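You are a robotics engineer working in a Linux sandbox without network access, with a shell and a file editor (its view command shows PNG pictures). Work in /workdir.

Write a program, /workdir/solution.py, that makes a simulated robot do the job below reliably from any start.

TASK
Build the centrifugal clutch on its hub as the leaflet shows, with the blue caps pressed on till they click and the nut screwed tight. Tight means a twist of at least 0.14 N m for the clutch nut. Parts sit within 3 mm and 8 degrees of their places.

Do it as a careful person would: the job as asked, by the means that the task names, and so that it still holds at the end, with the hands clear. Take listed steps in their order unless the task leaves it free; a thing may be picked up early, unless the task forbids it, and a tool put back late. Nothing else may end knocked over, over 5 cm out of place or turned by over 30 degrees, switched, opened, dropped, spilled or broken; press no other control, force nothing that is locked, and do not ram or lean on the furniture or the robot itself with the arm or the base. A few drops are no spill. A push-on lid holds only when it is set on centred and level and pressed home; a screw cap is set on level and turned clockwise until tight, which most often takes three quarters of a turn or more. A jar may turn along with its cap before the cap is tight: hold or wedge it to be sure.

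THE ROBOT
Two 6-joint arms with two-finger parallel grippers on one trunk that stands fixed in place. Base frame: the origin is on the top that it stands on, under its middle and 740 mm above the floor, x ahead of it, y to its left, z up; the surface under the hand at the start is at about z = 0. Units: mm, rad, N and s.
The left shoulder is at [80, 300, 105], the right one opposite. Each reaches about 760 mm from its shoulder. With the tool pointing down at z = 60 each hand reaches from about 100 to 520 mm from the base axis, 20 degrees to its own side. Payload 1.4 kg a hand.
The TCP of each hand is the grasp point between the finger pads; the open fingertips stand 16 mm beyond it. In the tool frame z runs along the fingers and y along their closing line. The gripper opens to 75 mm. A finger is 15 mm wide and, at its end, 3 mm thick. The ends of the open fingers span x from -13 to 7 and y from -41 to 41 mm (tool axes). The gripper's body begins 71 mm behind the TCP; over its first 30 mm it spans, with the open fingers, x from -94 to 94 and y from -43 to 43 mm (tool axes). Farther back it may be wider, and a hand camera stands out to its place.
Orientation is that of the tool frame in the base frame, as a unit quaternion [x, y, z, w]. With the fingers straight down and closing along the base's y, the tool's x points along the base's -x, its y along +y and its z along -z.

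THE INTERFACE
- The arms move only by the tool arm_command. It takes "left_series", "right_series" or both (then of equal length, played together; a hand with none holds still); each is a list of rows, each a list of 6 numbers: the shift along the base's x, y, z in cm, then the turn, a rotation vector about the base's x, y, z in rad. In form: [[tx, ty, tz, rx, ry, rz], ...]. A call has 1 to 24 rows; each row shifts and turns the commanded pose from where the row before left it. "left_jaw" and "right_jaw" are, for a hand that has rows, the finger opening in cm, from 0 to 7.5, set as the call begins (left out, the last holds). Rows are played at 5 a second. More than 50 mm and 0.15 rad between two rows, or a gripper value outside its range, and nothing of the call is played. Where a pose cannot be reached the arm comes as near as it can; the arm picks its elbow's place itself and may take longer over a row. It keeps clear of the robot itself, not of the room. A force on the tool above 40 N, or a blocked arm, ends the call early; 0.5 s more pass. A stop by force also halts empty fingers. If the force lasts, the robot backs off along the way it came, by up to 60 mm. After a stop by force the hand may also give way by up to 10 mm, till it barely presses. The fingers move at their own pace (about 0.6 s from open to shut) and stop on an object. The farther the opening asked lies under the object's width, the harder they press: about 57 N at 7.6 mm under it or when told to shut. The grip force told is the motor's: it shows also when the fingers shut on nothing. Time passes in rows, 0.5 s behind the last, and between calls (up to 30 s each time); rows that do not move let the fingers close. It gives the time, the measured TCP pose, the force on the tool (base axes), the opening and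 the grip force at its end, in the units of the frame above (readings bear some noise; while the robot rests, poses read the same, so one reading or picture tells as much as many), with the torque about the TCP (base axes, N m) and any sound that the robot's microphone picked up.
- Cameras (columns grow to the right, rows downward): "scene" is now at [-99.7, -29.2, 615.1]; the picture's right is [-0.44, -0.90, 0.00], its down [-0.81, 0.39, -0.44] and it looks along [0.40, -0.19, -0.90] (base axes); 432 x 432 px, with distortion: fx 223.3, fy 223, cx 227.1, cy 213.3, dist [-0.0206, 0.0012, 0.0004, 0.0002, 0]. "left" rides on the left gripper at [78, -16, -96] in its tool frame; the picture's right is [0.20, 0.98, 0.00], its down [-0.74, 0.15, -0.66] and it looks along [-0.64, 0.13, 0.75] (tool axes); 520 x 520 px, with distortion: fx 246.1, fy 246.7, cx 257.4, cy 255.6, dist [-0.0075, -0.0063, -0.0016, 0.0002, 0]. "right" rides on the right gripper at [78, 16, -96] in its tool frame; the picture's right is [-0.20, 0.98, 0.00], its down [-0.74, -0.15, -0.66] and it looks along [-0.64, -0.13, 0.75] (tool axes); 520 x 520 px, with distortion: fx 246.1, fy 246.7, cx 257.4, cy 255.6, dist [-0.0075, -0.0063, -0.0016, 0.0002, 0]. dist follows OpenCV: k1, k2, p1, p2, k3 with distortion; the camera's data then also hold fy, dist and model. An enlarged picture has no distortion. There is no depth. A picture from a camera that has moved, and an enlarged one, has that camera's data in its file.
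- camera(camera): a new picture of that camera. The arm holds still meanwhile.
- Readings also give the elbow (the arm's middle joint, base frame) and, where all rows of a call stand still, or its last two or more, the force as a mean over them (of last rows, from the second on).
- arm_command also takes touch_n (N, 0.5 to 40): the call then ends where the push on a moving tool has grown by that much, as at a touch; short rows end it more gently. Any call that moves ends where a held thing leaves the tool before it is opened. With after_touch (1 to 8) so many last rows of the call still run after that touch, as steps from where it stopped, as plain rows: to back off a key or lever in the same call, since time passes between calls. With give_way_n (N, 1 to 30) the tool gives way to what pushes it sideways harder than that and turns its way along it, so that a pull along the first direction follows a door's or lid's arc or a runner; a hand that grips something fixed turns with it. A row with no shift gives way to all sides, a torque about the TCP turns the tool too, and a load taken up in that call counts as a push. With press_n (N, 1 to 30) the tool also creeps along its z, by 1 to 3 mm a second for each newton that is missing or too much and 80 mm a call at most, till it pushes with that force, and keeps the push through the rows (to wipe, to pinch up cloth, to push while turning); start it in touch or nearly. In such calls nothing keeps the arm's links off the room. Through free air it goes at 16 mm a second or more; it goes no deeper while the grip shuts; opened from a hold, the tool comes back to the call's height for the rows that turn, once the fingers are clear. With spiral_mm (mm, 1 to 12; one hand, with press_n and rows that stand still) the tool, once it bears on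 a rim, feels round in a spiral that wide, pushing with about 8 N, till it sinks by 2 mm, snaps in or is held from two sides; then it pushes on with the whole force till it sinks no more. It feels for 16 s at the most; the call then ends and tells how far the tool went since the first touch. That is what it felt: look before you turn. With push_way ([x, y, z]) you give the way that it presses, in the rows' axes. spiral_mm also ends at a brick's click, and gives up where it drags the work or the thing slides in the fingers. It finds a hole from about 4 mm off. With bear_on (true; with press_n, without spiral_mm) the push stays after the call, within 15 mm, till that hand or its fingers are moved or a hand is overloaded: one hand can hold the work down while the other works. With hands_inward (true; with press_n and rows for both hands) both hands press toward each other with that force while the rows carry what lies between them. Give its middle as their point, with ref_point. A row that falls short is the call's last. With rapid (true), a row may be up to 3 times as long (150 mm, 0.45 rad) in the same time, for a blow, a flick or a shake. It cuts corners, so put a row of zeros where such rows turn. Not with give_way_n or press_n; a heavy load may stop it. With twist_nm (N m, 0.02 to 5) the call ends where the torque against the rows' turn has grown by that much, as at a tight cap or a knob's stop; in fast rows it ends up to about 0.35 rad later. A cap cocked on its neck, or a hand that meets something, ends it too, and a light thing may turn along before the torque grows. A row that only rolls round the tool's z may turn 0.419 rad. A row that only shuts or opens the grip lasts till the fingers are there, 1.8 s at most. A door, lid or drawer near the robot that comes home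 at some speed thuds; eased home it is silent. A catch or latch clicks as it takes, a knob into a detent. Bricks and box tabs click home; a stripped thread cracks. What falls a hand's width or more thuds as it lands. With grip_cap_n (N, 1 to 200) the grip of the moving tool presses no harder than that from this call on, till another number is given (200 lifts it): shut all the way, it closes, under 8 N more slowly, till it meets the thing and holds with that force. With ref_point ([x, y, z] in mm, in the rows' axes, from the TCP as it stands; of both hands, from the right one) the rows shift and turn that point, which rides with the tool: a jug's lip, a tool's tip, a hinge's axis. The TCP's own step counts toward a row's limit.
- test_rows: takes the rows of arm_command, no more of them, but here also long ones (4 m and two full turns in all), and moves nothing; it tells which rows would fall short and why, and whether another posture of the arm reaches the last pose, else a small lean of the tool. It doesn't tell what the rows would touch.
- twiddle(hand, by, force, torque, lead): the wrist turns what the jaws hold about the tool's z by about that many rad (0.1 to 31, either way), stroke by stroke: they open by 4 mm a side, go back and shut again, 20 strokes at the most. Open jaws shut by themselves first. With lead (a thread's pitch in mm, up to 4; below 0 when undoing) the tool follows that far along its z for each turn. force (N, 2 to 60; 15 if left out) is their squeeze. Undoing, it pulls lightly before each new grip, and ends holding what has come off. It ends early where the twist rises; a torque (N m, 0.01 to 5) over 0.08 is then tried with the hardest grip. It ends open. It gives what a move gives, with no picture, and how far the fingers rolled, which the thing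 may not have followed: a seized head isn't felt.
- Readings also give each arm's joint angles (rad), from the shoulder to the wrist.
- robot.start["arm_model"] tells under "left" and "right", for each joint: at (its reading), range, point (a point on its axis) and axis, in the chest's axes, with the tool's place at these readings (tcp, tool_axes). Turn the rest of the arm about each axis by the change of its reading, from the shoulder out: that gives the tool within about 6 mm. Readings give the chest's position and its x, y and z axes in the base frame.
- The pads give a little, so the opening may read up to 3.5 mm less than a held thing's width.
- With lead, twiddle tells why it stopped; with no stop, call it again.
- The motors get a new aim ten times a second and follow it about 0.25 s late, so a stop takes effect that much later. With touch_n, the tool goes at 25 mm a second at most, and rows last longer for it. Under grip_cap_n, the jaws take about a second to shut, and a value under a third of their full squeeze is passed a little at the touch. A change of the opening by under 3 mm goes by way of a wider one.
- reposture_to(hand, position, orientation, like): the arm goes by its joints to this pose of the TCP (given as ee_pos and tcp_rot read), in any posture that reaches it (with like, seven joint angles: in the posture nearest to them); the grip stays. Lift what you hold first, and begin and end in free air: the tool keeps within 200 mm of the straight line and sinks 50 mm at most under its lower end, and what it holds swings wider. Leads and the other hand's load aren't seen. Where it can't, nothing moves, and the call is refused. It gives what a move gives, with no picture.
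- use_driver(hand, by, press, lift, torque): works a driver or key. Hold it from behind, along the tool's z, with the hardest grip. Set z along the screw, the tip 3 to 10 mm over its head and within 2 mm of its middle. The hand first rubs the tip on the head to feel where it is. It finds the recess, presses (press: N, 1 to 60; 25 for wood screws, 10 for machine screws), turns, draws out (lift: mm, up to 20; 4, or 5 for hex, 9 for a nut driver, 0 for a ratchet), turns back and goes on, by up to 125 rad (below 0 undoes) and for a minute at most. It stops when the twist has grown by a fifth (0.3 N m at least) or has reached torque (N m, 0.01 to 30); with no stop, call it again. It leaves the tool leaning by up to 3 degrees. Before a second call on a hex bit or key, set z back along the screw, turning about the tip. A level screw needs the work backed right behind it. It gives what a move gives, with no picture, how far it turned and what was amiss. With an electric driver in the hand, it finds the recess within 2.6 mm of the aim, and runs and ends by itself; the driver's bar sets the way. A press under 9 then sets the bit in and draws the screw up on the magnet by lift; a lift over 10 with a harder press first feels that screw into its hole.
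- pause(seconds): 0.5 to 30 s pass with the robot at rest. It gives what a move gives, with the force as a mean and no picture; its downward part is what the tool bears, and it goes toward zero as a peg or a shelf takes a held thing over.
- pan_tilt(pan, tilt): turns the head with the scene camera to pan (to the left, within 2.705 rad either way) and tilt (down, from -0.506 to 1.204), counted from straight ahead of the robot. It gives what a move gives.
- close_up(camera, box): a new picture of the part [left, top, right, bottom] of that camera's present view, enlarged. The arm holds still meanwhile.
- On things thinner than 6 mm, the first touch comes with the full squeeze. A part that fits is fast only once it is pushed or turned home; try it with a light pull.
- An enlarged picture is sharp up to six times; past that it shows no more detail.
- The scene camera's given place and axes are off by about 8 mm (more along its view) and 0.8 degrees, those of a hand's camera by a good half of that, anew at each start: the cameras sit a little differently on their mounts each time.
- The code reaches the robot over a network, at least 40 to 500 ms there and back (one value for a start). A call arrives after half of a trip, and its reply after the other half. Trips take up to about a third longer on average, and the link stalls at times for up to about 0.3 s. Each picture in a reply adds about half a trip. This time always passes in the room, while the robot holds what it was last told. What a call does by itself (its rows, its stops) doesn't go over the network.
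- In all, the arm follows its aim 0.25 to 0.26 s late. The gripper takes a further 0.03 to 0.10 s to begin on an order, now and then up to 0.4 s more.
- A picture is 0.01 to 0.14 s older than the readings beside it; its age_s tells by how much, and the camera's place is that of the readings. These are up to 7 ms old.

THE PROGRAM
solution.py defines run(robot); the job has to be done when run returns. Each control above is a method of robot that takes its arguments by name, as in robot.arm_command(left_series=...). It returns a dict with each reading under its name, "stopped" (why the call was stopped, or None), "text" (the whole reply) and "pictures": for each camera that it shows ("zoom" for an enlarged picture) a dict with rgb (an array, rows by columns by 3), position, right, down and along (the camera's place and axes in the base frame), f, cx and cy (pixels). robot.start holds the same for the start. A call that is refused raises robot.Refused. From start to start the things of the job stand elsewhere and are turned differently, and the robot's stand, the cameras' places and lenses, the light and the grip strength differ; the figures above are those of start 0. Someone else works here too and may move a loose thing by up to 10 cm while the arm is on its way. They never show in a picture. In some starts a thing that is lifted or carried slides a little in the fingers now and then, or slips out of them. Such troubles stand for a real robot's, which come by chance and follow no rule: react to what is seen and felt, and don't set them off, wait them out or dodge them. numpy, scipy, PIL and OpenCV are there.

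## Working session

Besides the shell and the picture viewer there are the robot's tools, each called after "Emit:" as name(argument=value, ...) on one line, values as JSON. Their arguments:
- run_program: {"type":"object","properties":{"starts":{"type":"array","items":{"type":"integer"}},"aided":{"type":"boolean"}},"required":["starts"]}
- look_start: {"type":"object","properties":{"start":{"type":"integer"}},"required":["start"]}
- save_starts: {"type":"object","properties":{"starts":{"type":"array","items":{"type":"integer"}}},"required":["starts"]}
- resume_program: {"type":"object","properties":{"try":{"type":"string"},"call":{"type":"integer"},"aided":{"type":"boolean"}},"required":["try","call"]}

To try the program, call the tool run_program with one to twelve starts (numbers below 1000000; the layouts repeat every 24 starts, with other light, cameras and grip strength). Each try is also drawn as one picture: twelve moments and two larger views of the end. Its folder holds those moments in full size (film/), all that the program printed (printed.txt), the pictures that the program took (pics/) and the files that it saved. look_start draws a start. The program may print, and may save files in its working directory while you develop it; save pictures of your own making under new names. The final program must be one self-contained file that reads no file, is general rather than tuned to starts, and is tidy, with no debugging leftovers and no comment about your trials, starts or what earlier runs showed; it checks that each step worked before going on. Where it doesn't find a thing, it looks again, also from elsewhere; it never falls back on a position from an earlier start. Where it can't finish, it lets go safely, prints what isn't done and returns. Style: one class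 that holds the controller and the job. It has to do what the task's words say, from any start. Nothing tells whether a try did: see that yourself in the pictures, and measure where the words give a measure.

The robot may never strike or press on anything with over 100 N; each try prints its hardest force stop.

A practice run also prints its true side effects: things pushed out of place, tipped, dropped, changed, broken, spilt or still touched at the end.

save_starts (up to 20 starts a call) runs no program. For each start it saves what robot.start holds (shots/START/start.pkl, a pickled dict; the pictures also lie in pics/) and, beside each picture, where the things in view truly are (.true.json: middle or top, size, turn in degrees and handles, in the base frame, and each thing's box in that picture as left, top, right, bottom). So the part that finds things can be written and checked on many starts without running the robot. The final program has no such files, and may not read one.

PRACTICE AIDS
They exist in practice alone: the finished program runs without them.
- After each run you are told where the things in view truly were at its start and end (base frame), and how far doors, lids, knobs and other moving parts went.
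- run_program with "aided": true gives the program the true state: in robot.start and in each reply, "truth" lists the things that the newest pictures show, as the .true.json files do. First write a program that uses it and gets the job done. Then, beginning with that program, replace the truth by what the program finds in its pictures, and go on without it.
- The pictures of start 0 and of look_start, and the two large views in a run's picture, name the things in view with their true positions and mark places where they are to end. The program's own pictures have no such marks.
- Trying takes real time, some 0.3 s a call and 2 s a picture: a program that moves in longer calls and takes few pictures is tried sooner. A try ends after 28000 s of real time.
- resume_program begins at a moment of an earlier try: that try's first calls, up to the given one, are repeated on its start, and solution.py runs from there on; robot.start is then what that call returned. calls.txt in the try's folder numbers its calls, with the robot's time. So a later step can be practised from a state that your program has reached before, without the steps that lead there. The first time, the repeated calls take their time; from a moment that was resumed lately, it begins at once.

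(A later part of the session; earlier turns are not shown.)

```bash
cd /workdir && sed -n 1,330p src/e_job.py
```

```text
# ---------------------------------------------------------------- the job

class ClutchBuilder:
    """Steers the two arms by their cameras and builds the clutch."""

    def __init__(self, robot):
        self.robot = robot
        self.reading = robot.start
        self.arms = [self.new_arm(side) for side in ARM_FEET]
        self.hub = None
        self.loose, self.fitted = [], []
        self.floors, self.fixtures = [], []

    def new_arm(self, side):
        arm = Record(side=side, foot=ARM_FEET[side], error=USUAL_ERROR.copy(), doubt=np.diag(ERROR_SPREAD ** 2),
                     play=0.0, view=make_view(self.robot.start["pictures"][side]), part=None, grasp=None, rest=None)
        arm.aim = self.read_tool(arm)
        arm.mount = inv(arm.view.pose) @ arm.aim
        arm.joints = joints_for(arm.foot, arm.aim)
        return arm

    # ------------------------------------------------------------ moving

    def read_tool(self, arm):
        turn = Rotation.from_quat(self.reading[arm.side + "_tcp_rot"])
        return pose(turn.as_matrix(), self.reading[arm.side + "_ee_pos"])

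    def tool(self, arm):
        return true_tool(arm, self.read_tool(arm), arm.error)

    def opening(self, arm):
        return self.reading[arm.side + "_opening"]

    def take_reading(self, arm, reading):
        """What was learnt about one posture fades as the arm leaves it."""
        self.reading, arm.rest = reading, None
        joints = joints_for(arm.foot, self.read_tool(arm))
        arm.play = np.clip(arm.play - joints[0] + arm.joints[0], -BACKLASH, BACKLASH)
        kept = np.r_[np.ones(18), np.full(6, np.exp(-0.03 - norm(joints - arm.joints) / 0.8))]
        arm.error = arm.error * kept
        arm.doubt = arm.doubt * np.outer(kept, kept) + np.diag(ERROR_SPREAD ** 2 * (1.00002 - kept ** 2))
        arm.joints = joints

    def play(self, arm, aims, jaw=None, **options):
        """Command these poses, a row each. Returns what the robot told."""
        if jaw is not None:
            options[arm.side + "_jaw"] = float(np.clip(jaw, 0, 75)) / 10
        told = ""
        for first in range(0, len(aims), 24):
            rows = []
            for aim in aims[first:first + 24]:
                rows.append(np.r_[(aim - arm.aim)[:3, 3] / 10, rotvec(aim @ inv(arm.aim))].tolist())
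                arm.aim = aim
            self.take_reading(arm, self.robot.arm_command(**{arm.side + "_series": rows}, **options))
            told += self.reading["text"]
            if self.reading["stopped"]:
                arm.aim = self.read_tool(arm)
                raise RuntimeError(f"the {arm.side} arm was stopped: {self.reading['stopped']}")
        return told

    def glide(self, arm, postures, **options):
        """Move through these sets of joint angles, easing into the last."""
        postures = [joints_for(arm.foot, arm.aim), *np.clip(postures, *JOINT_RANGE)]
        aims = [arm.aim] + [T for a, b in zip(postures, postures[1:]) for T in sweep(arm.foot, a, b)]
        nearly = aims[-1] @ nudge(0.25 * step_of(inv(aims[-1]) @ aims[-2]))
        self.play(arm, aims[1:-1] + [nearly, aims[-1], aims[-1]], **options)

    def slide(self, arm, by, pace=12, wait=0, **options):
        """Shift the commanded pose by so much, after standing still for some rows."""
        shares = np.r_[np.zeros(wait), np.linspace(0, 1, int(norm(by) / pace) + 2)[1:], 1]
        return self.play(arm, [shift(*by * share) @ arm.aim for share in shares], **options)

    def settle(self, arm, point, goal, within, tries=6):
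        """Ease the sticking joints on till a point of the tool is at its goal."""
        for _ in range(tries):
            off = goal - apply(self.tool(arm), point)
            if norm(off * [1, 1, 0.5]) < within:
                return
            self.play(arm, [shift(*np.clip(0.8 * off, -4, 4)) @ arm.aim])

    def blocks(self, without=None):
        """Everything that stands in the way; floors count a little lower, as fingertips may touch them."""
        floors = [[x, y, top - 5, *rest] for x, y, top, *rest in self.floors]
        return floors + self.fixtures + [each for part in self.loose + self.fitted if part is not without
                                         for each in part_blocks(part)]

    def travel(self, arm, target, **options):
        """Go up, across and down to a tool pose, no higher than it takes to stay clear."""
        balls, blocks = hand_balls(max(self.opening(arm), options.get("jaw", 0))), self.blocks(arm.part)
        if arm.part:
            load = apply(inv(arm.grasp), KINDS[arm.part.name].form.edges[::5, :3])
            balls = np.r_[balls, np.c_[load, np.full(len(load), 2)]]
        ends = self.tool(arm), target
        for height in min(T[2, 3] for T in ends) + np.arange(0, 260, 15):
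            up, down = ([joints_to_reach(arm, raised(arm, T, z)) for z in
                         np.linspace(T[2, 3], max(height, T[2, 3]), int(max(height - T[2, 3], 0) / 35 + 1.99))]
                        for T in ends)
            across = [true_tool(arm, tool_at(arm.foot, joints), arm.error) for joints in
                      np.linspace(up[-1], down[-1], int(norm(up[-1] - down[-1]) / 0.06) + 2)]
            if clearance(np.array(across), balls, blocks).min() > 16:
                break
        self.glide(arm, up[1:] + down[::-1], **options)
        off = step_of(inv(arm.aim) @ self.read_tool(arm))
        if norm(off[:3]) > 15 or norm(off[3:]) > 6 * DEG:
            raise RuntimeError(f"the {arm.side} arm did not arrive")

    def rest(self, arm, which=0):
        """Lift an arm out of the other's way and out of the head's view."""
        if arm.rest != which:
            self.travel(arm, true_tool(arm, tool_at(arm.foot, RESTS[which]), arm.error))
            arm.rest = which

    # ------------------------------------------------------------ looking with a hand

    def enlarge(self, camera, whole, pixels):
        """A close-up of the part of a camera's view that holds these pixels."""
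        full = len(whole.rgb)
        low, high = np.clip([pixels.min(0), pixels.max(0)], 0, full)
        size = int(np.clip((high - low).max(), np.ceil(full / 6), full))
        left, top = np.clip((low + high - size) / 2, 0, full - size).astype(int).tolist()
        reply = self.robot.close_up(camera=camera, box=[left, top, left + size, top + size])
        return make_view(reply["pictures"]["zoom"])

    def hand_view(self, arm, form, T, margin):
        """A close-up of a shape at T (camera frame)."""
        points = apply(T, form.edges[:, :3])
        pixels = project(arm.view, np.r_[points - margin * (X + Y), points + margin * (X + Y)])
        return self.enlarge(arm.side, arm.view, pixels)

    def hand(self, arm):
        """The shape of the hand and its pose before its own camera."""
        opening = self.opening(arm)
        return shape(hulls=[*both_fingers(FINGER_TIP, opening), *both_fingers(FINGER_ROOT, opening), PALM]), arm.mount

    def find_fingers(self, arm):
        """Learn from the open fingertips how the camera sits on the hand."""
        fingers = shape(hulls=both_fingers(FINGER_TIP, self.opening(arm)))
        view = self.enlarge(arm.side, arm.view, project(arm.view, arm.mount[:3, 3]) + [[-105], [105]])
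        found = locate(view, fingers, [shift(0, 0, depth) @ arm.mount for depth in range(-14, 15, 2)],
                       12, 0.5, [5, 5, 5, 0.003, 0.003, 0.003])
        trace(view, "fingers", fingers, found, arm.mount)
        if found and found.score > 0.6:
            arm.mount = found.pose
            return True
        return False

    def sight(self, arm, form, where, spread, grain, others=(), turns=(0,), least=0.5):
        """Find a shape that should be at where, within spread, and correct the arm's error by it.

        Returns its pose, or None if it is not seen there.
        """
        read = self.read_tool(arm)

        def expected(error):
            return arm.mount @ inv(true_tool(arm, read, error)) @ where

        guess = expected(arm.error)
        slope = np.array([step_of(inv(guess) @ expected(arm.error + step)) for step in np.eye(24) * 1e-4]).T / 1e-4
        doubt = slope @ arm.doubt @ slope.T + np.diag(np.square(spread))
        vague = np.sqrt(np.linalg.eigvalsh(doubt[:3, :3])[-1])
        radius = 3 * vague + 3
        others = [(other, guess @ inv(where) @ T) for other, T in others] + [self.hand(arm)]
        if arm.part:
            others.append((KINDS[arm.part.name].form, arm.mount @ inv(arm.grasp)))
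        depths = np.arange(-int(vague / 2.5), int(vague / 2.5) + 1) * 5
        guesses = [shift(*unit(guess[:3, 3]) * depth) @ guess @ spin(turn) for depth in depths for turn in turns]
        view = self.hand_view(arm, form, guess, radius)
        found = locate(view, form, guesses, radius, grain, 2 * doubt + np.diag([1, 1, 1, 1e-4, 1e-4, 1e-4]), others, keep=4)
        trace(view, "sight %.1f" % vague, form, found, guess, others)
        if not found or found.score < least:
            return None
        gain = arm.doubt @ slope.T @ np.linalg.solve(np.eye(6) + found.info @ doubt, found.info)
        arm.error = arm.error + gain @ step_of(inv(guess) @ found.pose)
        arm.doubt = arm.doubt - gain @ slope @ arm.doubt
        arm.doubt = (arm.doubt + arm.doubt.T) / 2
        return self.tool(arm) @ inv(arm.mount) @ found.pose

    def built(self):
        return [(SPINDLE, self.hub)] + [(KINDS[part.name].form, part.pose) for part in self.fitted]

    def sight_hub(self, arm):
        spread = [0.1, 0.1, 0.2, 0.002, 0.002, 0.002]
        if self.sight(arm, HUB, self.hub, spread, 1.5, self.built()[1:], np.array([-3, 0, 3]) * DEG) is None:
            raise RuntimeError("the hand's camera does not find the hub")

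    def sight_part(self, arm, part, spread):
        sort = KINDS[part.name]
        turns = [0] if len(sort.turns) in (1, ROUND) else (fractions(12, 1) - 0.5) * 2 * np.pi / len(sort.turns)
        yaw = 1e-3 if len(sort.turns) == ROUND else 0.3 if len(sort.turns) > 1 else 0.05
        lean = 0.1 if part.name == "washer" else 0.03
        seen = self.sight(arm, sort.form, part.pose, [spread, spread, 1, lean, lean, yaw], sort.grain, self.built(), turns)
        if seen is None:
            raise RuntimeError(f"the {part.name} is not where it was")
        part.pose = seen

    def sight_load(self, arm):
        """Measure how the part sits between the fingers."""
        sort, guess = KINDS[arm.part.name], arm.mount @ inv(arm.grasp)
        self.check_grip(arm)
        view = self.hand_view(arm, sort.form, guess, 6)
        yaw = 1e-3 if len(sort.turns) == ROUND else 0.05
        spread, hand = [2, 2, 2, 0.03, 0.03, yaw], [self.hand(arm)]
        found = locate(view, sort.form, [guess], 7, sort.grain, spread, hand)
        if found and found.score < 0.65:
            pivot = arm.mount @ shift(-2, 0, 10)
            turns = [0] if len(sort.turns) == ROUND else range(-12, 13, 4)
            guesses = [pivot @ pose(rot(np.array([0, nod, turn]) * DEG)) @ inv(pivot) @ guess
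                       for nod in range(-20, 21, 5) for turn in turns]
            again = locate(view, sort.form, guesses, 7, sort.grain, spread, hand, keep=6)
            found = again if again.score > found.score + 0.08 else found
        trace(view, "load", sort.form, found, guess, [self.hand(arm)])
        if not found or found.score < 0.45:
            raise RuntimeError(f"the {arm.part.name} does not sit right in the fingers")
        arm.grasp = inv(found.pose) @ arm.mount

    # ------------------------------------------------------------ planning

    def pose_costs(self, arm, poses, opening, blocks, rise):
        """How awkward each tool pose is: near a joint's limit, there or rise higher, or near things."""
        joints = joints_to_reach(arm, poses)
        spare = np.minimum(slack(joints), slack(joints_to_reach(arm, shift(0, 0, rise) @ poses)))
        costs = np.where((spare > 0.015) & (poses[..., 2, 2] < -0.6), 2 * np.exp(-np.abs(spare) / 0.05), np.inf)
        costs += 0.05 * joints[..., 5] ** 2
        fair = np.isfinite(costs)
        if fair.any():
            room = clearance(poses[fair], hand_balls(opening), blocks)
            sightline = np.c_[np.linspace(BETWEEN_TIPS, inv(arm.mount)[:3, 3], 14)[2:], np.full(12, 6)]
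            costs[fair] += np.where(room > -2, 4 * np.exp(-np.maximum(room, -2) / 2), np.inf)
            costs[fair] += np.clip(1 - clearance(poses[fair], sightline, blocks) / 5, 0, 1.5)
            room = np.min([body_gap(arm, shift(0, 0, up) @ poses[fair], opening) for up in (0, 40)], 0)
            costs[fair] += np.where(room > -8, 4 * np.exp(-np.maximum(room, -8) / 8), np.inf)
        return costs

    def plan(self, arm, part, places, rise):
        """The best way for an arm to take a part and set it in one of these places."""
        sort, blocks = KINDS[part.name], self.blocks(part)
        leans = np.array([0] if part.name == "nut" else [-24, -16, -8, 0, 8, 16, 24, 32]) * DEG
        grasps = grasps_for(part.name, leans)
        picks = part.pose @ sort.turns @ grasps[:, None]
        taking = self.pose_costs(arm, picks, sort.width + 11, blocks, 15)
        costs = taking.min(1) + np.tile(3 * leans ** 2, len(sort.grips))
        best = Record(cost=np.inf)
        for place in places if np.isfinite(costs).any() else ():
            total = costs + self.pose_costs(arm, place @ sort.turns @ grasps[:, None], sort.width + 4, blocks, rise).min(1)
            k = total.argmin()
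            if total[k] < best.cost:
                best = Record(cost=total[k], arm=arm, part=part, place=place, grasp=grasps[k],
                              turn=sort.turns[taking[k].argmin()])
        return best

    # ------------------------------------------------------------ handling parts

    def check_grip(self, arm):
        if abs(self.opening(arm) + 1 - KINDS[arm.part.name].width) > 4:
            raise RuntimeError(f"the {arm.part.name} is not between the fingers")

    def pick(self, plan):
        arm, part, sort = plan.arm, plan.part, KINDS[plan.part.name]
        for other in self.arms:
            if other is not arm:
                self.rest(other)
        grasp = plan.turn @ plan.grasp
        above = max(each[2] for each in part_blocks(part)) - apply(part.pose @ grasp, BETWEEN_TIPS)[2]
        self.travel(arm, shift(0, 0, above + 28) @ part.pose @ grasp, jaw=sort.width + 11, grip_cap_n=200)
        self.sight_part(arm, part, 3)
        target = part.pose @ grasp
        self.glide(arm, [joints_to_reach(arm, raised(arm, target, target[2, 3] + above + 5))])
        self.sight_part(arm, part, 1)
        target = part.pose @ grasp
        self.glide(arm, [joints_to_reach(arm, target)])
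        self.settle(arm, BETWEEN_TIPS, apply(target, BETWEEN_TIPS), 0.9, 3)
        note("pick", part.name, step_of(inv(target) @ self.tool(arm)))
        arm.part, arm.grasp = part, plan.grasp
        self.play(arm, [arm.aim], jaw=0, grip_cap_n=sort.force)
        note("grip", self.opening(arm), self.reading[arm.side + "_grip_force"])
        self.check_grip(arm)
        self.slide(arm, 14 * Z, 7)
        self.sight_load(arm)

    def let_go(self, arm):
        """Take the load off the fingers, open them a little and draw them up."""
        sort, arm.part = KINDS[arm.part.name], None
        relaxed = self.read_tool(arm)
        easing = sweep(arm.foot, joints_for(arm.foot, arm.aim), arm.joints)
        self.play(arm, easing)
        self.play(arm, [relaxed] * 2, jaw=sort.width + 5)
        T = self.tool(arm)
        self.glide(arm, [joints_to_reach(arm, raised(arm, T, T[2, 3] + up)) for up in (6, 14, 30)])

    def best_turn(self, arm, place, rise):
        """Of the turns in which the held part suits a place, the easiest for the arm."""
        sort = KINDS[arm.part.name]
        places = place @ sort.turns
        return places[self.pose_costs(arm, places @ arm.grasp, sort.width + 4, self.blocks(arm.part), rise).argmin()]

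    def load_foot(self, arm):
        """The middle of the held part's foot, in the tool frame."""
        return apply(inv(arm.grasp), KINDS[arm.part.name].foot)

    def lower_to(self, arm, height, beyond, within):
        """Lower the held part to a height; where it catches, ease it round under a light push."""
        point = self.load_foot(arm)
        self.slide(arm, (height - beyond - apply(true_tool(arm, arm.aim, arm.error), point)[2]) * Z, 5)
        for radius in (2.5, 5, None):
            note("lowered", height, apply(self.tool(arm), point)[2], step_of(inv(self.dbg) @ self.tool(arm) @ inv(arm.grasp)), self.reading[arm.side + "_ft_force"], self.opening(arm))
            if apply(self.tool(arm), point)[2] < height + within:
                return True
            if radius:
                circle = [shift(*polar(radius, angle), 0) @ arm.aim for angle in np.arange(12) * np.pi / 4]
                self.play(arm, circle + [arm.aim])
        return False

    def hover(self, arm, seat, height):
        """Hold the part level and right above its seat, with its foot at a height."""
        above = shift(0, 0, height - seat[2, 3]) @ seat
        for _ in range(3):
            T = above @ arm.grasp
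            self.glide(arm, [joints_to_reach(arm, raised(arm, T, z)) for z in np.linspace(self.tool(arm)[2, 3], T[2, 3], 3)])
            self.sight_load(arm)
            self.sight_hub(arm)
            if norm(rotvec(inv(above @ arm.grasp) @ self.tool(arm))) < 0.8 * DEG:
                break
        self.settle(arm, self.load_foot(arm), apply(above, KINDS[arm.part.name].foot), 0.6)
        note("settled", step_of(inv(above) @ self.tool(arm) @ inv(arm.grasp)))

    def fit_part(self, plan, entries):
        arm, part = plan.arm, plan.part
        height = plan.place[2, 3]
```

```bash
cd /workdir && sed -n '331,$p' src/e_job.py
```

```text
        seat = self.dbg = self.best_turn(arm, plan.place, entries[0] + 4 - height)
        self.travel(arm, shift(0, 0, SHAFT_TOP + 14 - height) @ seat @ arm.grasp)
        self.check_grip(arm)
        self.sight_hub(arm)
        for _ in range(4):
            self.hover(arm, seat, entries[0] + 2.5)
            if part.name == "nut":
                checkpoint(self)
                raise RuntimeError("nut")
            if all(self.lower_to(arm, entry - 4, 6, 0.5) for entry in entries) and self.lower_to(arm, height + 5 * (part.name in ("shoe", "washer")), 7, 3):
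                break
        else:
            raise RuntimeError(f"the {part.name} does not go on")
        if part.name == "cap":
            for k in range(5):
                told = self.slide(arm, -10 * Z, 5)
                note("pressed", step_of(inv(self.dbg) @ self.tool(arm) @ inv(arm.grasp)), self.reading[arm.side + "_ft_force"])
                if "click" in told:
                    break
        self.let_go(arm)
        self.loose = [each for each in self.loose if each is not part]
        part.pose = seat
        self.sight_hub(arm)
        self.sight_part(arm, part, 1)
        note("FITTED", part.name, step_of(inv(seat) @ part.pose))
        part.pose = seat
        self.fitted.append(part)

    def free_spots(self, part):
        """Upright places on the table where both hands have room to work."""
        grid = np.array([[x, y, 0] for x in range(140, 420, 20) for y in range(-200, 201, 20)], float)
        room = gaps(grid, self.floors[1:] + self.blocks(part)[len(self.floors):]) - norm(KINDS[part.name].form.edges[:, :2] - KINDS[part.name].foot[:2]).max()
        stretch = np.max([norm(grid[:, :2] - arm.foot[:2]) for arm in self.arms], 0)
        merit = np.minimum(room, 40) - np.maximum(stretch - 380, 0) / 4
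        spot = grid[merit.argmax()]
        foot = KINDS[part.name].foot
        return [shift(*spot) @ spin(a) @ shift(*-foot) for a in np.arange(0, 2 * np.pi / len(KINDS[part.name].turns), 0.52)]

    def set_down(self, plan):
        arm, part = plan.arm, plan.part
        place = self.best_turn(arm, plan.place, 15)
        self.travel(arm, shift(0, 0, 15) @ place @ arm.grasp)
        self.check_grip(arm)
        self.slide(arm, -20 * Z, 6)
        self.let_go(arm)
        part.pose = place
        self.sight_part(arm, part, 2)

    def fit_next(self, name, seats, entries):
        seats = [self.hub @ seat for seat in seats]
        seats = [seat for seat in seats if not any(part.name == name and norm(middle(part) - middle(Record(name=name, pose=seat))) < 5 for part in self.fitted)]
        parts = [part for part in self.loose if part.name == name]
        rise = entries[0] + 4 - seats[0][2, 3]
        plan = min((self.plan(arm, part, seats, rise) for arm in self.arms for part in parts), key=lambda plan: plan.cost)
        note("PLAN", name, plan.cost)
        if plan.cost < 8:
            self.pick(plan)
            self.fit_part(plan, entries)
            return
        plan = min((self.plan(arm, part, self.free_spots(part), 15) for arm in self.arms for part in parts), key=lambda plan: plan.cost)
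        note("RELAY", name, plan.cost)
        if plan.cost == np.inf:
            raise RuntimeError(f"no hand can take a {name}")
        self.pick(plan)
        self.set_down(plan)

    def build(self):
        if self.hub is None:
            for arm in self.arms:
                self.find_fingers(arm)
            self.survey()
        for name, seats, entries in STEPS:
            while sum(part.name == name for part in self.fitted) < len(seats):
                checkpoint(self)
                self.fit_next(name, seats, entries)
        checkpoint(self)


def run(robot):
    ClutchBuilder(robot).build()
```

```bash
cd /workdir && cat tools/harness.py tools/sol_aided0.py tools/offline.py tools/det.py tools/det2.py tools/mos.py tools/ed.py; cat tools/tr.sh tools/sh.sh tools/v.sh; cat solution.py
```

```text
"""dev harness: tracing, checkpoints, resume"""
import lib,os,time,traceback
from lib import *
S=Record(calls=0,n=0,log=None,t0=time.time(),truth={},limit=3000)
class Spy:
    def __init__(s,r): s.r=r; s.start=r.start; s.Refused=r.Refused
    def __getattr__(s,k):
        def f(**kw):
            S.calls+=1
            if S.calls>S.limit: raise KeyboardInterrupt('call limit')
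            r=getattr(s.r,k)(**kw); S.last=r
            if r.get('pictures'): S.truth=r.get('truth')
            extra=[l for l in r['text'].split('\n') if not l.startswith(('clock','left','right','chest','head')) and 'times; it has' not in l and l.strip()]
            if extra: note('TEXT',k,' | '.join(extra)[:400])
            return r
        return f
def fmt(x):
    if isinstance(x,(np.ndarray,list)):
        x=np.array(x,float)
        if x.shape==(6,): x=x/UNITS[6:12]
        return '['+' '.join('%.1f'%v for v in x.ravel())+']'
    return '%.2f'%x if isinstance(x,(float,np.floating)) else str(x)
def note(*a):
    if S.log is None: S.log=open('trace.txt','w')
    print(S.calls,*map(fmt,a),file=S.log,flush=True)
def trace(view,tag,form,found,guess,others=()):
    if found: note(tag,found.score,found.count,step_of(inv(guess)@found.pose))
    else: note(tag,'nothing')
    im=view.rgb[...,::-1].copy(); cv2.drawContours(im,cv2.findContours(view.masked,cv2.RETR_LIST,cv2.CHAIN_APPROX_SIMPLE)[0],-1,(255,0,255))
    for u in visible_edges(view,form,found.pose if found else guess,others)[1]: cv2.circle(im,tuple(np.round(u*8).astype(int)),8,(0,255,0),-1,cv2.LINE_AA,3)
    cv2.putText(im,'%s %.2f'%(tag,found.score if found else 0),(3,510),0,.6,(0,255,255),2); cv2.imwrite('t%04d.jpg'%S.calls,im,[1,85])
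    name=[k for k,v in KINDS.items() if v.form is form]
    with open('views.pkl','ab') as f: pickle.dump(dict(call=S.calls,tag=tag,name=name[0] if name else 'hub',jpg=cv2.imencode('.jpg',view.rgb,[1,96,cv2.IMWRITE_JPEG_SAMPLING_FACTOR,cv2.IMWRITE_JPEG_SAMPLING_FACTOR_444])[1],lens=view.lens,mask=cv2.imencode('.png',view.masked)[1],guess=guess,found=found),f)
def checkpoint(b):
    pickle.dump({k:v for k,v in b.__dict__.items() if k not in('robot','reading')} | {'arms':[Record(**{**a.__dict__,'view':Record(**{**a.view.__dict__,'smooth':None,'rgb':[0]*520,'masked':None})}) for a in b.arms]},open('ck%d.pkl'%S.calls,'wb'))
    note('CK','t=%.0f'%(time.time()-S.t0),'clock',b.reading.get('clock'))
    pickle.dump({k:v for k,v in b.reading.items() if k not in('pictures','truth')},open('rd%d.pkl'%S.calls,'wb'))
lib.note,lib.trace,lib.checkpoint=note,trace,checkpoint
def make(robot,resume=None):
    if not resume: return ClutchBuilder(Spy(robot))
    run,call=resume; b=ClutchBuilder.__new__(ClutchBuilder); b.__dict__=pickle.load(open(f'/workdir/runs/{run}/ck{call}.pkl','rb'))
    b.reading=pickle.load(open(f'/workdir/runs/{run}/rd{call}.pkl','rb')); b.robot=Spy(robot); S.calls=call; return b
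def go(f):
    try: f()
    except BaseException: note(traceback.format_exc()[-700:])
    note('END t=%.0f'%(time.time()-S.t0))
def tru(word): return [(t['centre'],t['yaw'],t['tilt']) for t in (S.last.get('truth') or []) if word in t['name']]
import sys; sys.path.insert(0,'/workdir/tools')
from harness import *
def survey(self):
    s=0
    self.hub=shift(311.7,-125.4,0)@spin(44*DEG)
    self.floors=[block((0,0),0,5000),block(self.hub[:2,3],8,0,(72,72),0)]
    self.fixtures=[block(apply(self.hub,[*o.at,0]),o.z1+1.5*(o.radius<6),o.radius) for o in SPINDLE.solids]
    for t in pickle.load(open('/workdir/data/truth.pkl','rb'))[s]:
        if t['kind'] not in KINDS: continue
        self.loose.append(Record(name=t['kind'],pose=pickle.load(open('/workdir/data/poses0.pkl','rb'))[len(self.loose)]))
ClutchBuilder.survey=survey
def run(robot): go(make(robot).build)
from lib import *
import lib
TRUTH=pickle.load(open('/workdir/data/truth.pkl','rb')); HUBS=pickle.load(open('/workdir/data/hubobs.pkl','rb'))
def tpose(t):
    k=t['kind']; T=shift(*t['centre'])@spin(t['yaw']*DEG)
    if k=='shoe': return T@shift(-21.21,-26.57,-8)@spin(13.4*DEG)
    return T@shift(0,0,-round(KINDS[k].height/2+.01+.4*(k=='plate')))@spin(30*DEG*(k=='nut'))
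def builder(s):
    b=ClutchBuilder(Record(start=pickle.load(open(f'/workdir/shots/{s}/start.pkl','rb'))))
    W=HUBS[s]['W']; b.hub=shift(*W[:2,3],0)@spin(heading(W[:,0]))
    b.floors=[block((0,0),0,5000),block(b.hub[:2,3],8,0,(72,72),0)]
    b.fixtures=[block(apply(b.hub,[*o.at,0]),o.z1+1.5*(o.radius<6),o.radius) for o in SPINDLE.solids]
    b.loose=[Record(name=t['kind'],pose=tpose(t),tilt=t['tilt']) for t in TRUTH[s] if t['kind'] in KINDS]
    return b
from offline import *
import time,multiprocessing
cv2.setNumThreads(1)
def level(s):
    m=getmos(s); r=fit(m,JIG,inv(m.pose)@HUBS[s]['W']@spin(-HUBS[s]['phase']-BASE_YAW),[3,3,3,.01,.01,.01],8)
    W=m.pose@r.pose; hub=shift(*W[:2,3],0)@spin(heading(W[:,0])); m.pose=hub@inv(r.pose); return m,hub,r.score
def one(s):
    t0=time.time(); m,hub,sc=level(s); floors,fix=jig_blocks(hub); others=[(SPINDLE,inv(m.pose)@hub)]; out=[]; n=[]
    for size,names in((60,['drum','plate']),(35,['shoe']),(22,['bearing','washer']),(13,['nut','cap','bush','damper'])):
        P=odd_spots(m,size); w=on_plane(m,P,10); P=P[(norm(w-hub[:3,3])<490)&(np.min([norm((w-f)[:,:2]) for f in ARM_FEET.values()],0)<520)&(w[:,0]<hub[0,3]+190)]; n.append(len(P))
        for i,p in enumerate(P):
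            for name in names:
                for c in match_part(m,name,p,{60:45,35:25,22:16,13:8}[size],floors,others): c.rank=i; out.append(c)
    wood=np.log(np.median(m.rgb[m.rgb.sum(-1)>0][::50],0)+3)
    print(s,'%.2f'%sc,n,'%.0fs'%(time.time()-t0),flush=True); return s,(hub,wood,out)
if __name__=='__main__':
    pickle.dump(dict(multiprocessing.Pool(2).map(one,[s for s in range(24) if s!=4],1)),open('data/det.pkl','wb'))
from offline import *
D=pickle.load(open('data/det.pkl','rb')); import collections
G=collections.defaultdict(list); F=collections.defaultdict(list); E=[]
for s,(hub,wood,out) in D.items():
    tr=[t for t in TRUTH[s] if t['kind'] in KINDS]; C=np.array([middle(Record(name=t['kind'],pose=tpose(t))) for t in tr]); Mid=np.array([middle(c) for c in out])
    def pick(off,r): return [max([c for c,m in zip(out,Mid) if c.name==t['kind'] and norm((m-c0-off)[:2])<r],key=lambda c:c.score,default=None) for t,c0 in zip(tr,C)]
    d=np.array([middle(c)-c0 for c,c0 in zip(pick(0,22),C) if c and c.score>.6]); off=np.median(d,0); E+=list(d-off)
    for t,c,c0 in zip(tr,pick(off,10),C):
        G[t['kind']].append((c.score if c else 0,s,t['tilt'],c.lean if c else -1,(c.tint-wood) if c else np.zeros(3)))
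    for c,m in zip(out,Mid):
        k=norm((C+off-m)[:,:2]).argmin(); dd=norm((C+off-m)[k,:2])
        if not(dd<12 and tr[k]['kind']==c.name): F[c.name].append((c.score,s,c.lean,tr[k]['kind'] if dd<KINDS[tr[k]['kind']].radius+22 else tuple((m-hub[:3,3])[:2].astype(int).tolist()),c.tint-wood,c.count))
print('pos err',np.std(E,0),np.abs(E).max(0))
def tt(t): return '(%.1f %.2f %.2f)'%(t.mean(),t[0]-t[2],t[1]-(t[0]+t[2])/2)
for k,v in G.items():
    v.sort(key=lambda x:x[0]); good=np.array([x[4] for x in v if x[0]>.5]); f=np.c_[good.mean(1),good[:,0]-good[:,2],good[:,1]-(good[:,0]+good[:,2])/2]
    print('==',k,'median %.2f'%v[len(v)//2][0],'low',' '.join('%.2f@%d'%x[:2] for x in v[:12]),'tint',f.min(0),f.max(0))
    print('  att',' '.join('%.2f@%d:%d/%d'%x[:4] for x in v if x[0]>.4 and (abs(x[2]-x[3])>12 or x[2]>45)))
    seen=set(); o=[]
    for x in sorted(F[k],key=lambda x:-x[0]):
        if x[2:4] not in seen and len(o)<7: seen.add(x[2:4]); o.append('%.2f@%d l%d %s'%x[:4]+tt(x[4])+'n%d'%x[5])
    print('  false',' | '.join(o))
from geofit import *
def mosaic(overview,tiles):
    f=np.median([t.f for t in tiles]); n=len(tiles[0].rgb)
    corners=np.vstack([(np.array([[0,0],[n-1,n-1]])-t.lens[:2,2])*f/t.f for t in tiles])
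    low=np.floor(corners.min(0)); size=tuple((np.ceil(corners.max(0))-low).astype(int))
    total=np.zeros((size[1],size[0],4),np.float32)
    grid=np.dstack(np.meshgrid(np.arange(12,n,24),np.arange(12,n,24)))-.5
    ramp=np.minimum(np.minimum(np.arange(n),np.arange(n)[::-1])+.1,20); weight=np.float32(np.outer(ramp,ramp))[...,None]
    soft=cv2.blur(overview.smooth,(3,3)); G=[]
    for t in tiles:
        rays=np.dstack([(grid-t.lens[:2,2])/t.f,np.ones(grid.shape[:2])])*500
        gain=np.median((sample(soft,project(overview,rays))+1)/(sample(cv2.blur(t.smooth,(24,24)),grid)+1),axis=(0,1)); G.append(gain)
        M=np.c_[np.eye(2)*f/t.f,-t.lens[:2,2]*f/t.f-low]
        total+=cv2.warpAffine(np.dstack([t.rgb*np.float32(gain),np.ones((n,n),np.float32)])*weight,M,size)
    rgb=np.uint8(np.clip(total[...,:3]/np.maximum(total[...,3:],1e-6),0,255))
    R=overview.pose
    return make_view(dict(rgb=rgb,f=f,cx=-low[0],cy=-low[1],right=R[:3,0],down=R[:3,1],along=R[:3,2],position=R[:3,3])),np.array(G)
if __name__=='__main__':
    out=[]
    for s in range(24):
        d=load(f'data/s{s}.pkl'); o=make_view([p for p in d['log'] if p['tag']=='over'][0])
        m,G=mosaic(o,[make_view(p) for p in d['log'] if p['tag']=='tile'])
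        cv2.imwrite(f'data/mos{s}.png',m.rgb[...,::-1]); m.smooth=None; pickle.dump(m,open(f'data/mos{s}.pkl','wb'))
        if s<3: print(m.rgb.shape,G.min(0),G.max(0))
def edit(f,*pairs):
    s=open(f).read()
    for a,b in zip(pairs[::2],pairs[1::2]):
        if isinstance(a,tuple):
            assert s.count(a[0])==1,(s.count(a[0]),a[0]); i=s.index(a[0]); j=s.index(a[1],i+1) if a[1] else len(s); s=s[:i]+b+s[j:]
        else:
            assert s.count(a)==1,(s.count(a),a); s=s.replace(a,b)
    open(f,'w').write(s)
#!/bin/sh
# tr.sh [run] : newest run dir
ls -d /workdir/runs/${1:-}* | tail -1
#!/bin/sh
grep -v -E "^[0-9]+ (sight [0-9.]+ 0.[789]|pick|load 0.[789]|settled|PLAN [a-z]+ [0-2]\.)" $(/workdir/tools/tr.sh $1)/trace.txt | grep -v '^  '
#!/bin/bash
# v.sh run cols size calls...
d=$(/workdir/tools/tr.sh $1); c=$2; s=$3; shift 3; f=""
for n in "$@"; do f="$f $d/t$(printf %04d $n).jpg"; done
cd /workdir; python3 tools/mont.py $c $s $f
import sys; sys.path.insert(0,'/workdir/tools')
from sol_aided0 import *
def run(robot):
    b=make(robot,('029_start0',510)); arm=b.arms[1]
    def st(tag):
        R=b.read_tool(arm)[:3,:3]; F=np.array(b.reading['right_ft_force']); t6=(b.reading['right_torque']+np.cross(R@[.044,0,0],F))@R[:,2]
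        note(tag,step_of(inv(b.dbg)@b.tool(arm)@inv(arm.grasp)),'q6 %.2f'%arm.joints[5],F,'tz',b.reading['right_torque'][2],'t6',t6,b.opening(arm),str(tru('nut')),b.reading['stopped'])
    def rows(z,angles): return [tool_at(arm.foot,joints_to_reach(arm,b.dbg@shift(0,0,z)@spin(a*DEG)@arm.grasp)) for a in angles]
    def f():
        z=-1.5
        b.play(arm,rows(z,[-100]),jaw=32)
        b.play(arm,rows(z,np.r_[np.linspace(-100,80,10),80,80]),rapid=True)
        b.play(arm,rows(z,[80]),jaw=0,grip_cap_n=200)
        b.play(arm,rows(z,np.linspace(80,10,12))); st('pre')
        for a in range(7,-45,-3):
            b.play(arm,rows(z,[a]*3)); st('a %d'%a)
    go(f)
```

```bash
cd /workdir; ls; ls data | head -80; ls tries 2>/dev/null | tail -5
```

```text
ba0.pkl
data
pics
runs
shots
solution.py
src
start0
tools
view
bench.pkl
cal.pkl
det.pkl
geo.pkl
hub0.pkl
hubfit.pkl
hubobs.pkl
lin.pkl
mos0.pkl
mos0.png
mos1.pkl
mos1.png
mos10.pkl
mos10.png
mos11.pkl
mos11.png
mos12.pkl
mos12.png
mos13.pkl
mos13.png
mos14.pkl
mos14.png
mos15.pkl
mos15.png
mos16.pkl
mos16.png
mos17.pkl
mos17.png
mos18.pkl
mos18.png
mos19.pkl
mos19.png
mos2.pkl
mos2.png
mos20.pkl
mos20.png
mos21.pkl
mos21.png
mos22.pkl
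mos22.png
mos23.pkl
mos23.png
mos3.pkl
mos3.png
mos4.pkl
mos4.png
mos5.pkl
mos5.png
mos6.pkl
mos6.png
mos7.pkl
mos7.png
mos8.pkl
mos8.png
mos9.pkl
mos9.png
partfit.pkl
poses0.pkl
s0.pkl
s1.pkl
s10.pkl
s11.pkl
s12.pkl
s13.pkl
s14.pkl
s15.pkl
s16.pkl
s17.pkl
s18.pkl
s19.pkl
s2.pkl
s20.pkl
s21.pkl
s22.pkl
s23.pkl
s3.pkl
s4.pkl
s5.pkl
s6.pkl
s7.pkl
```

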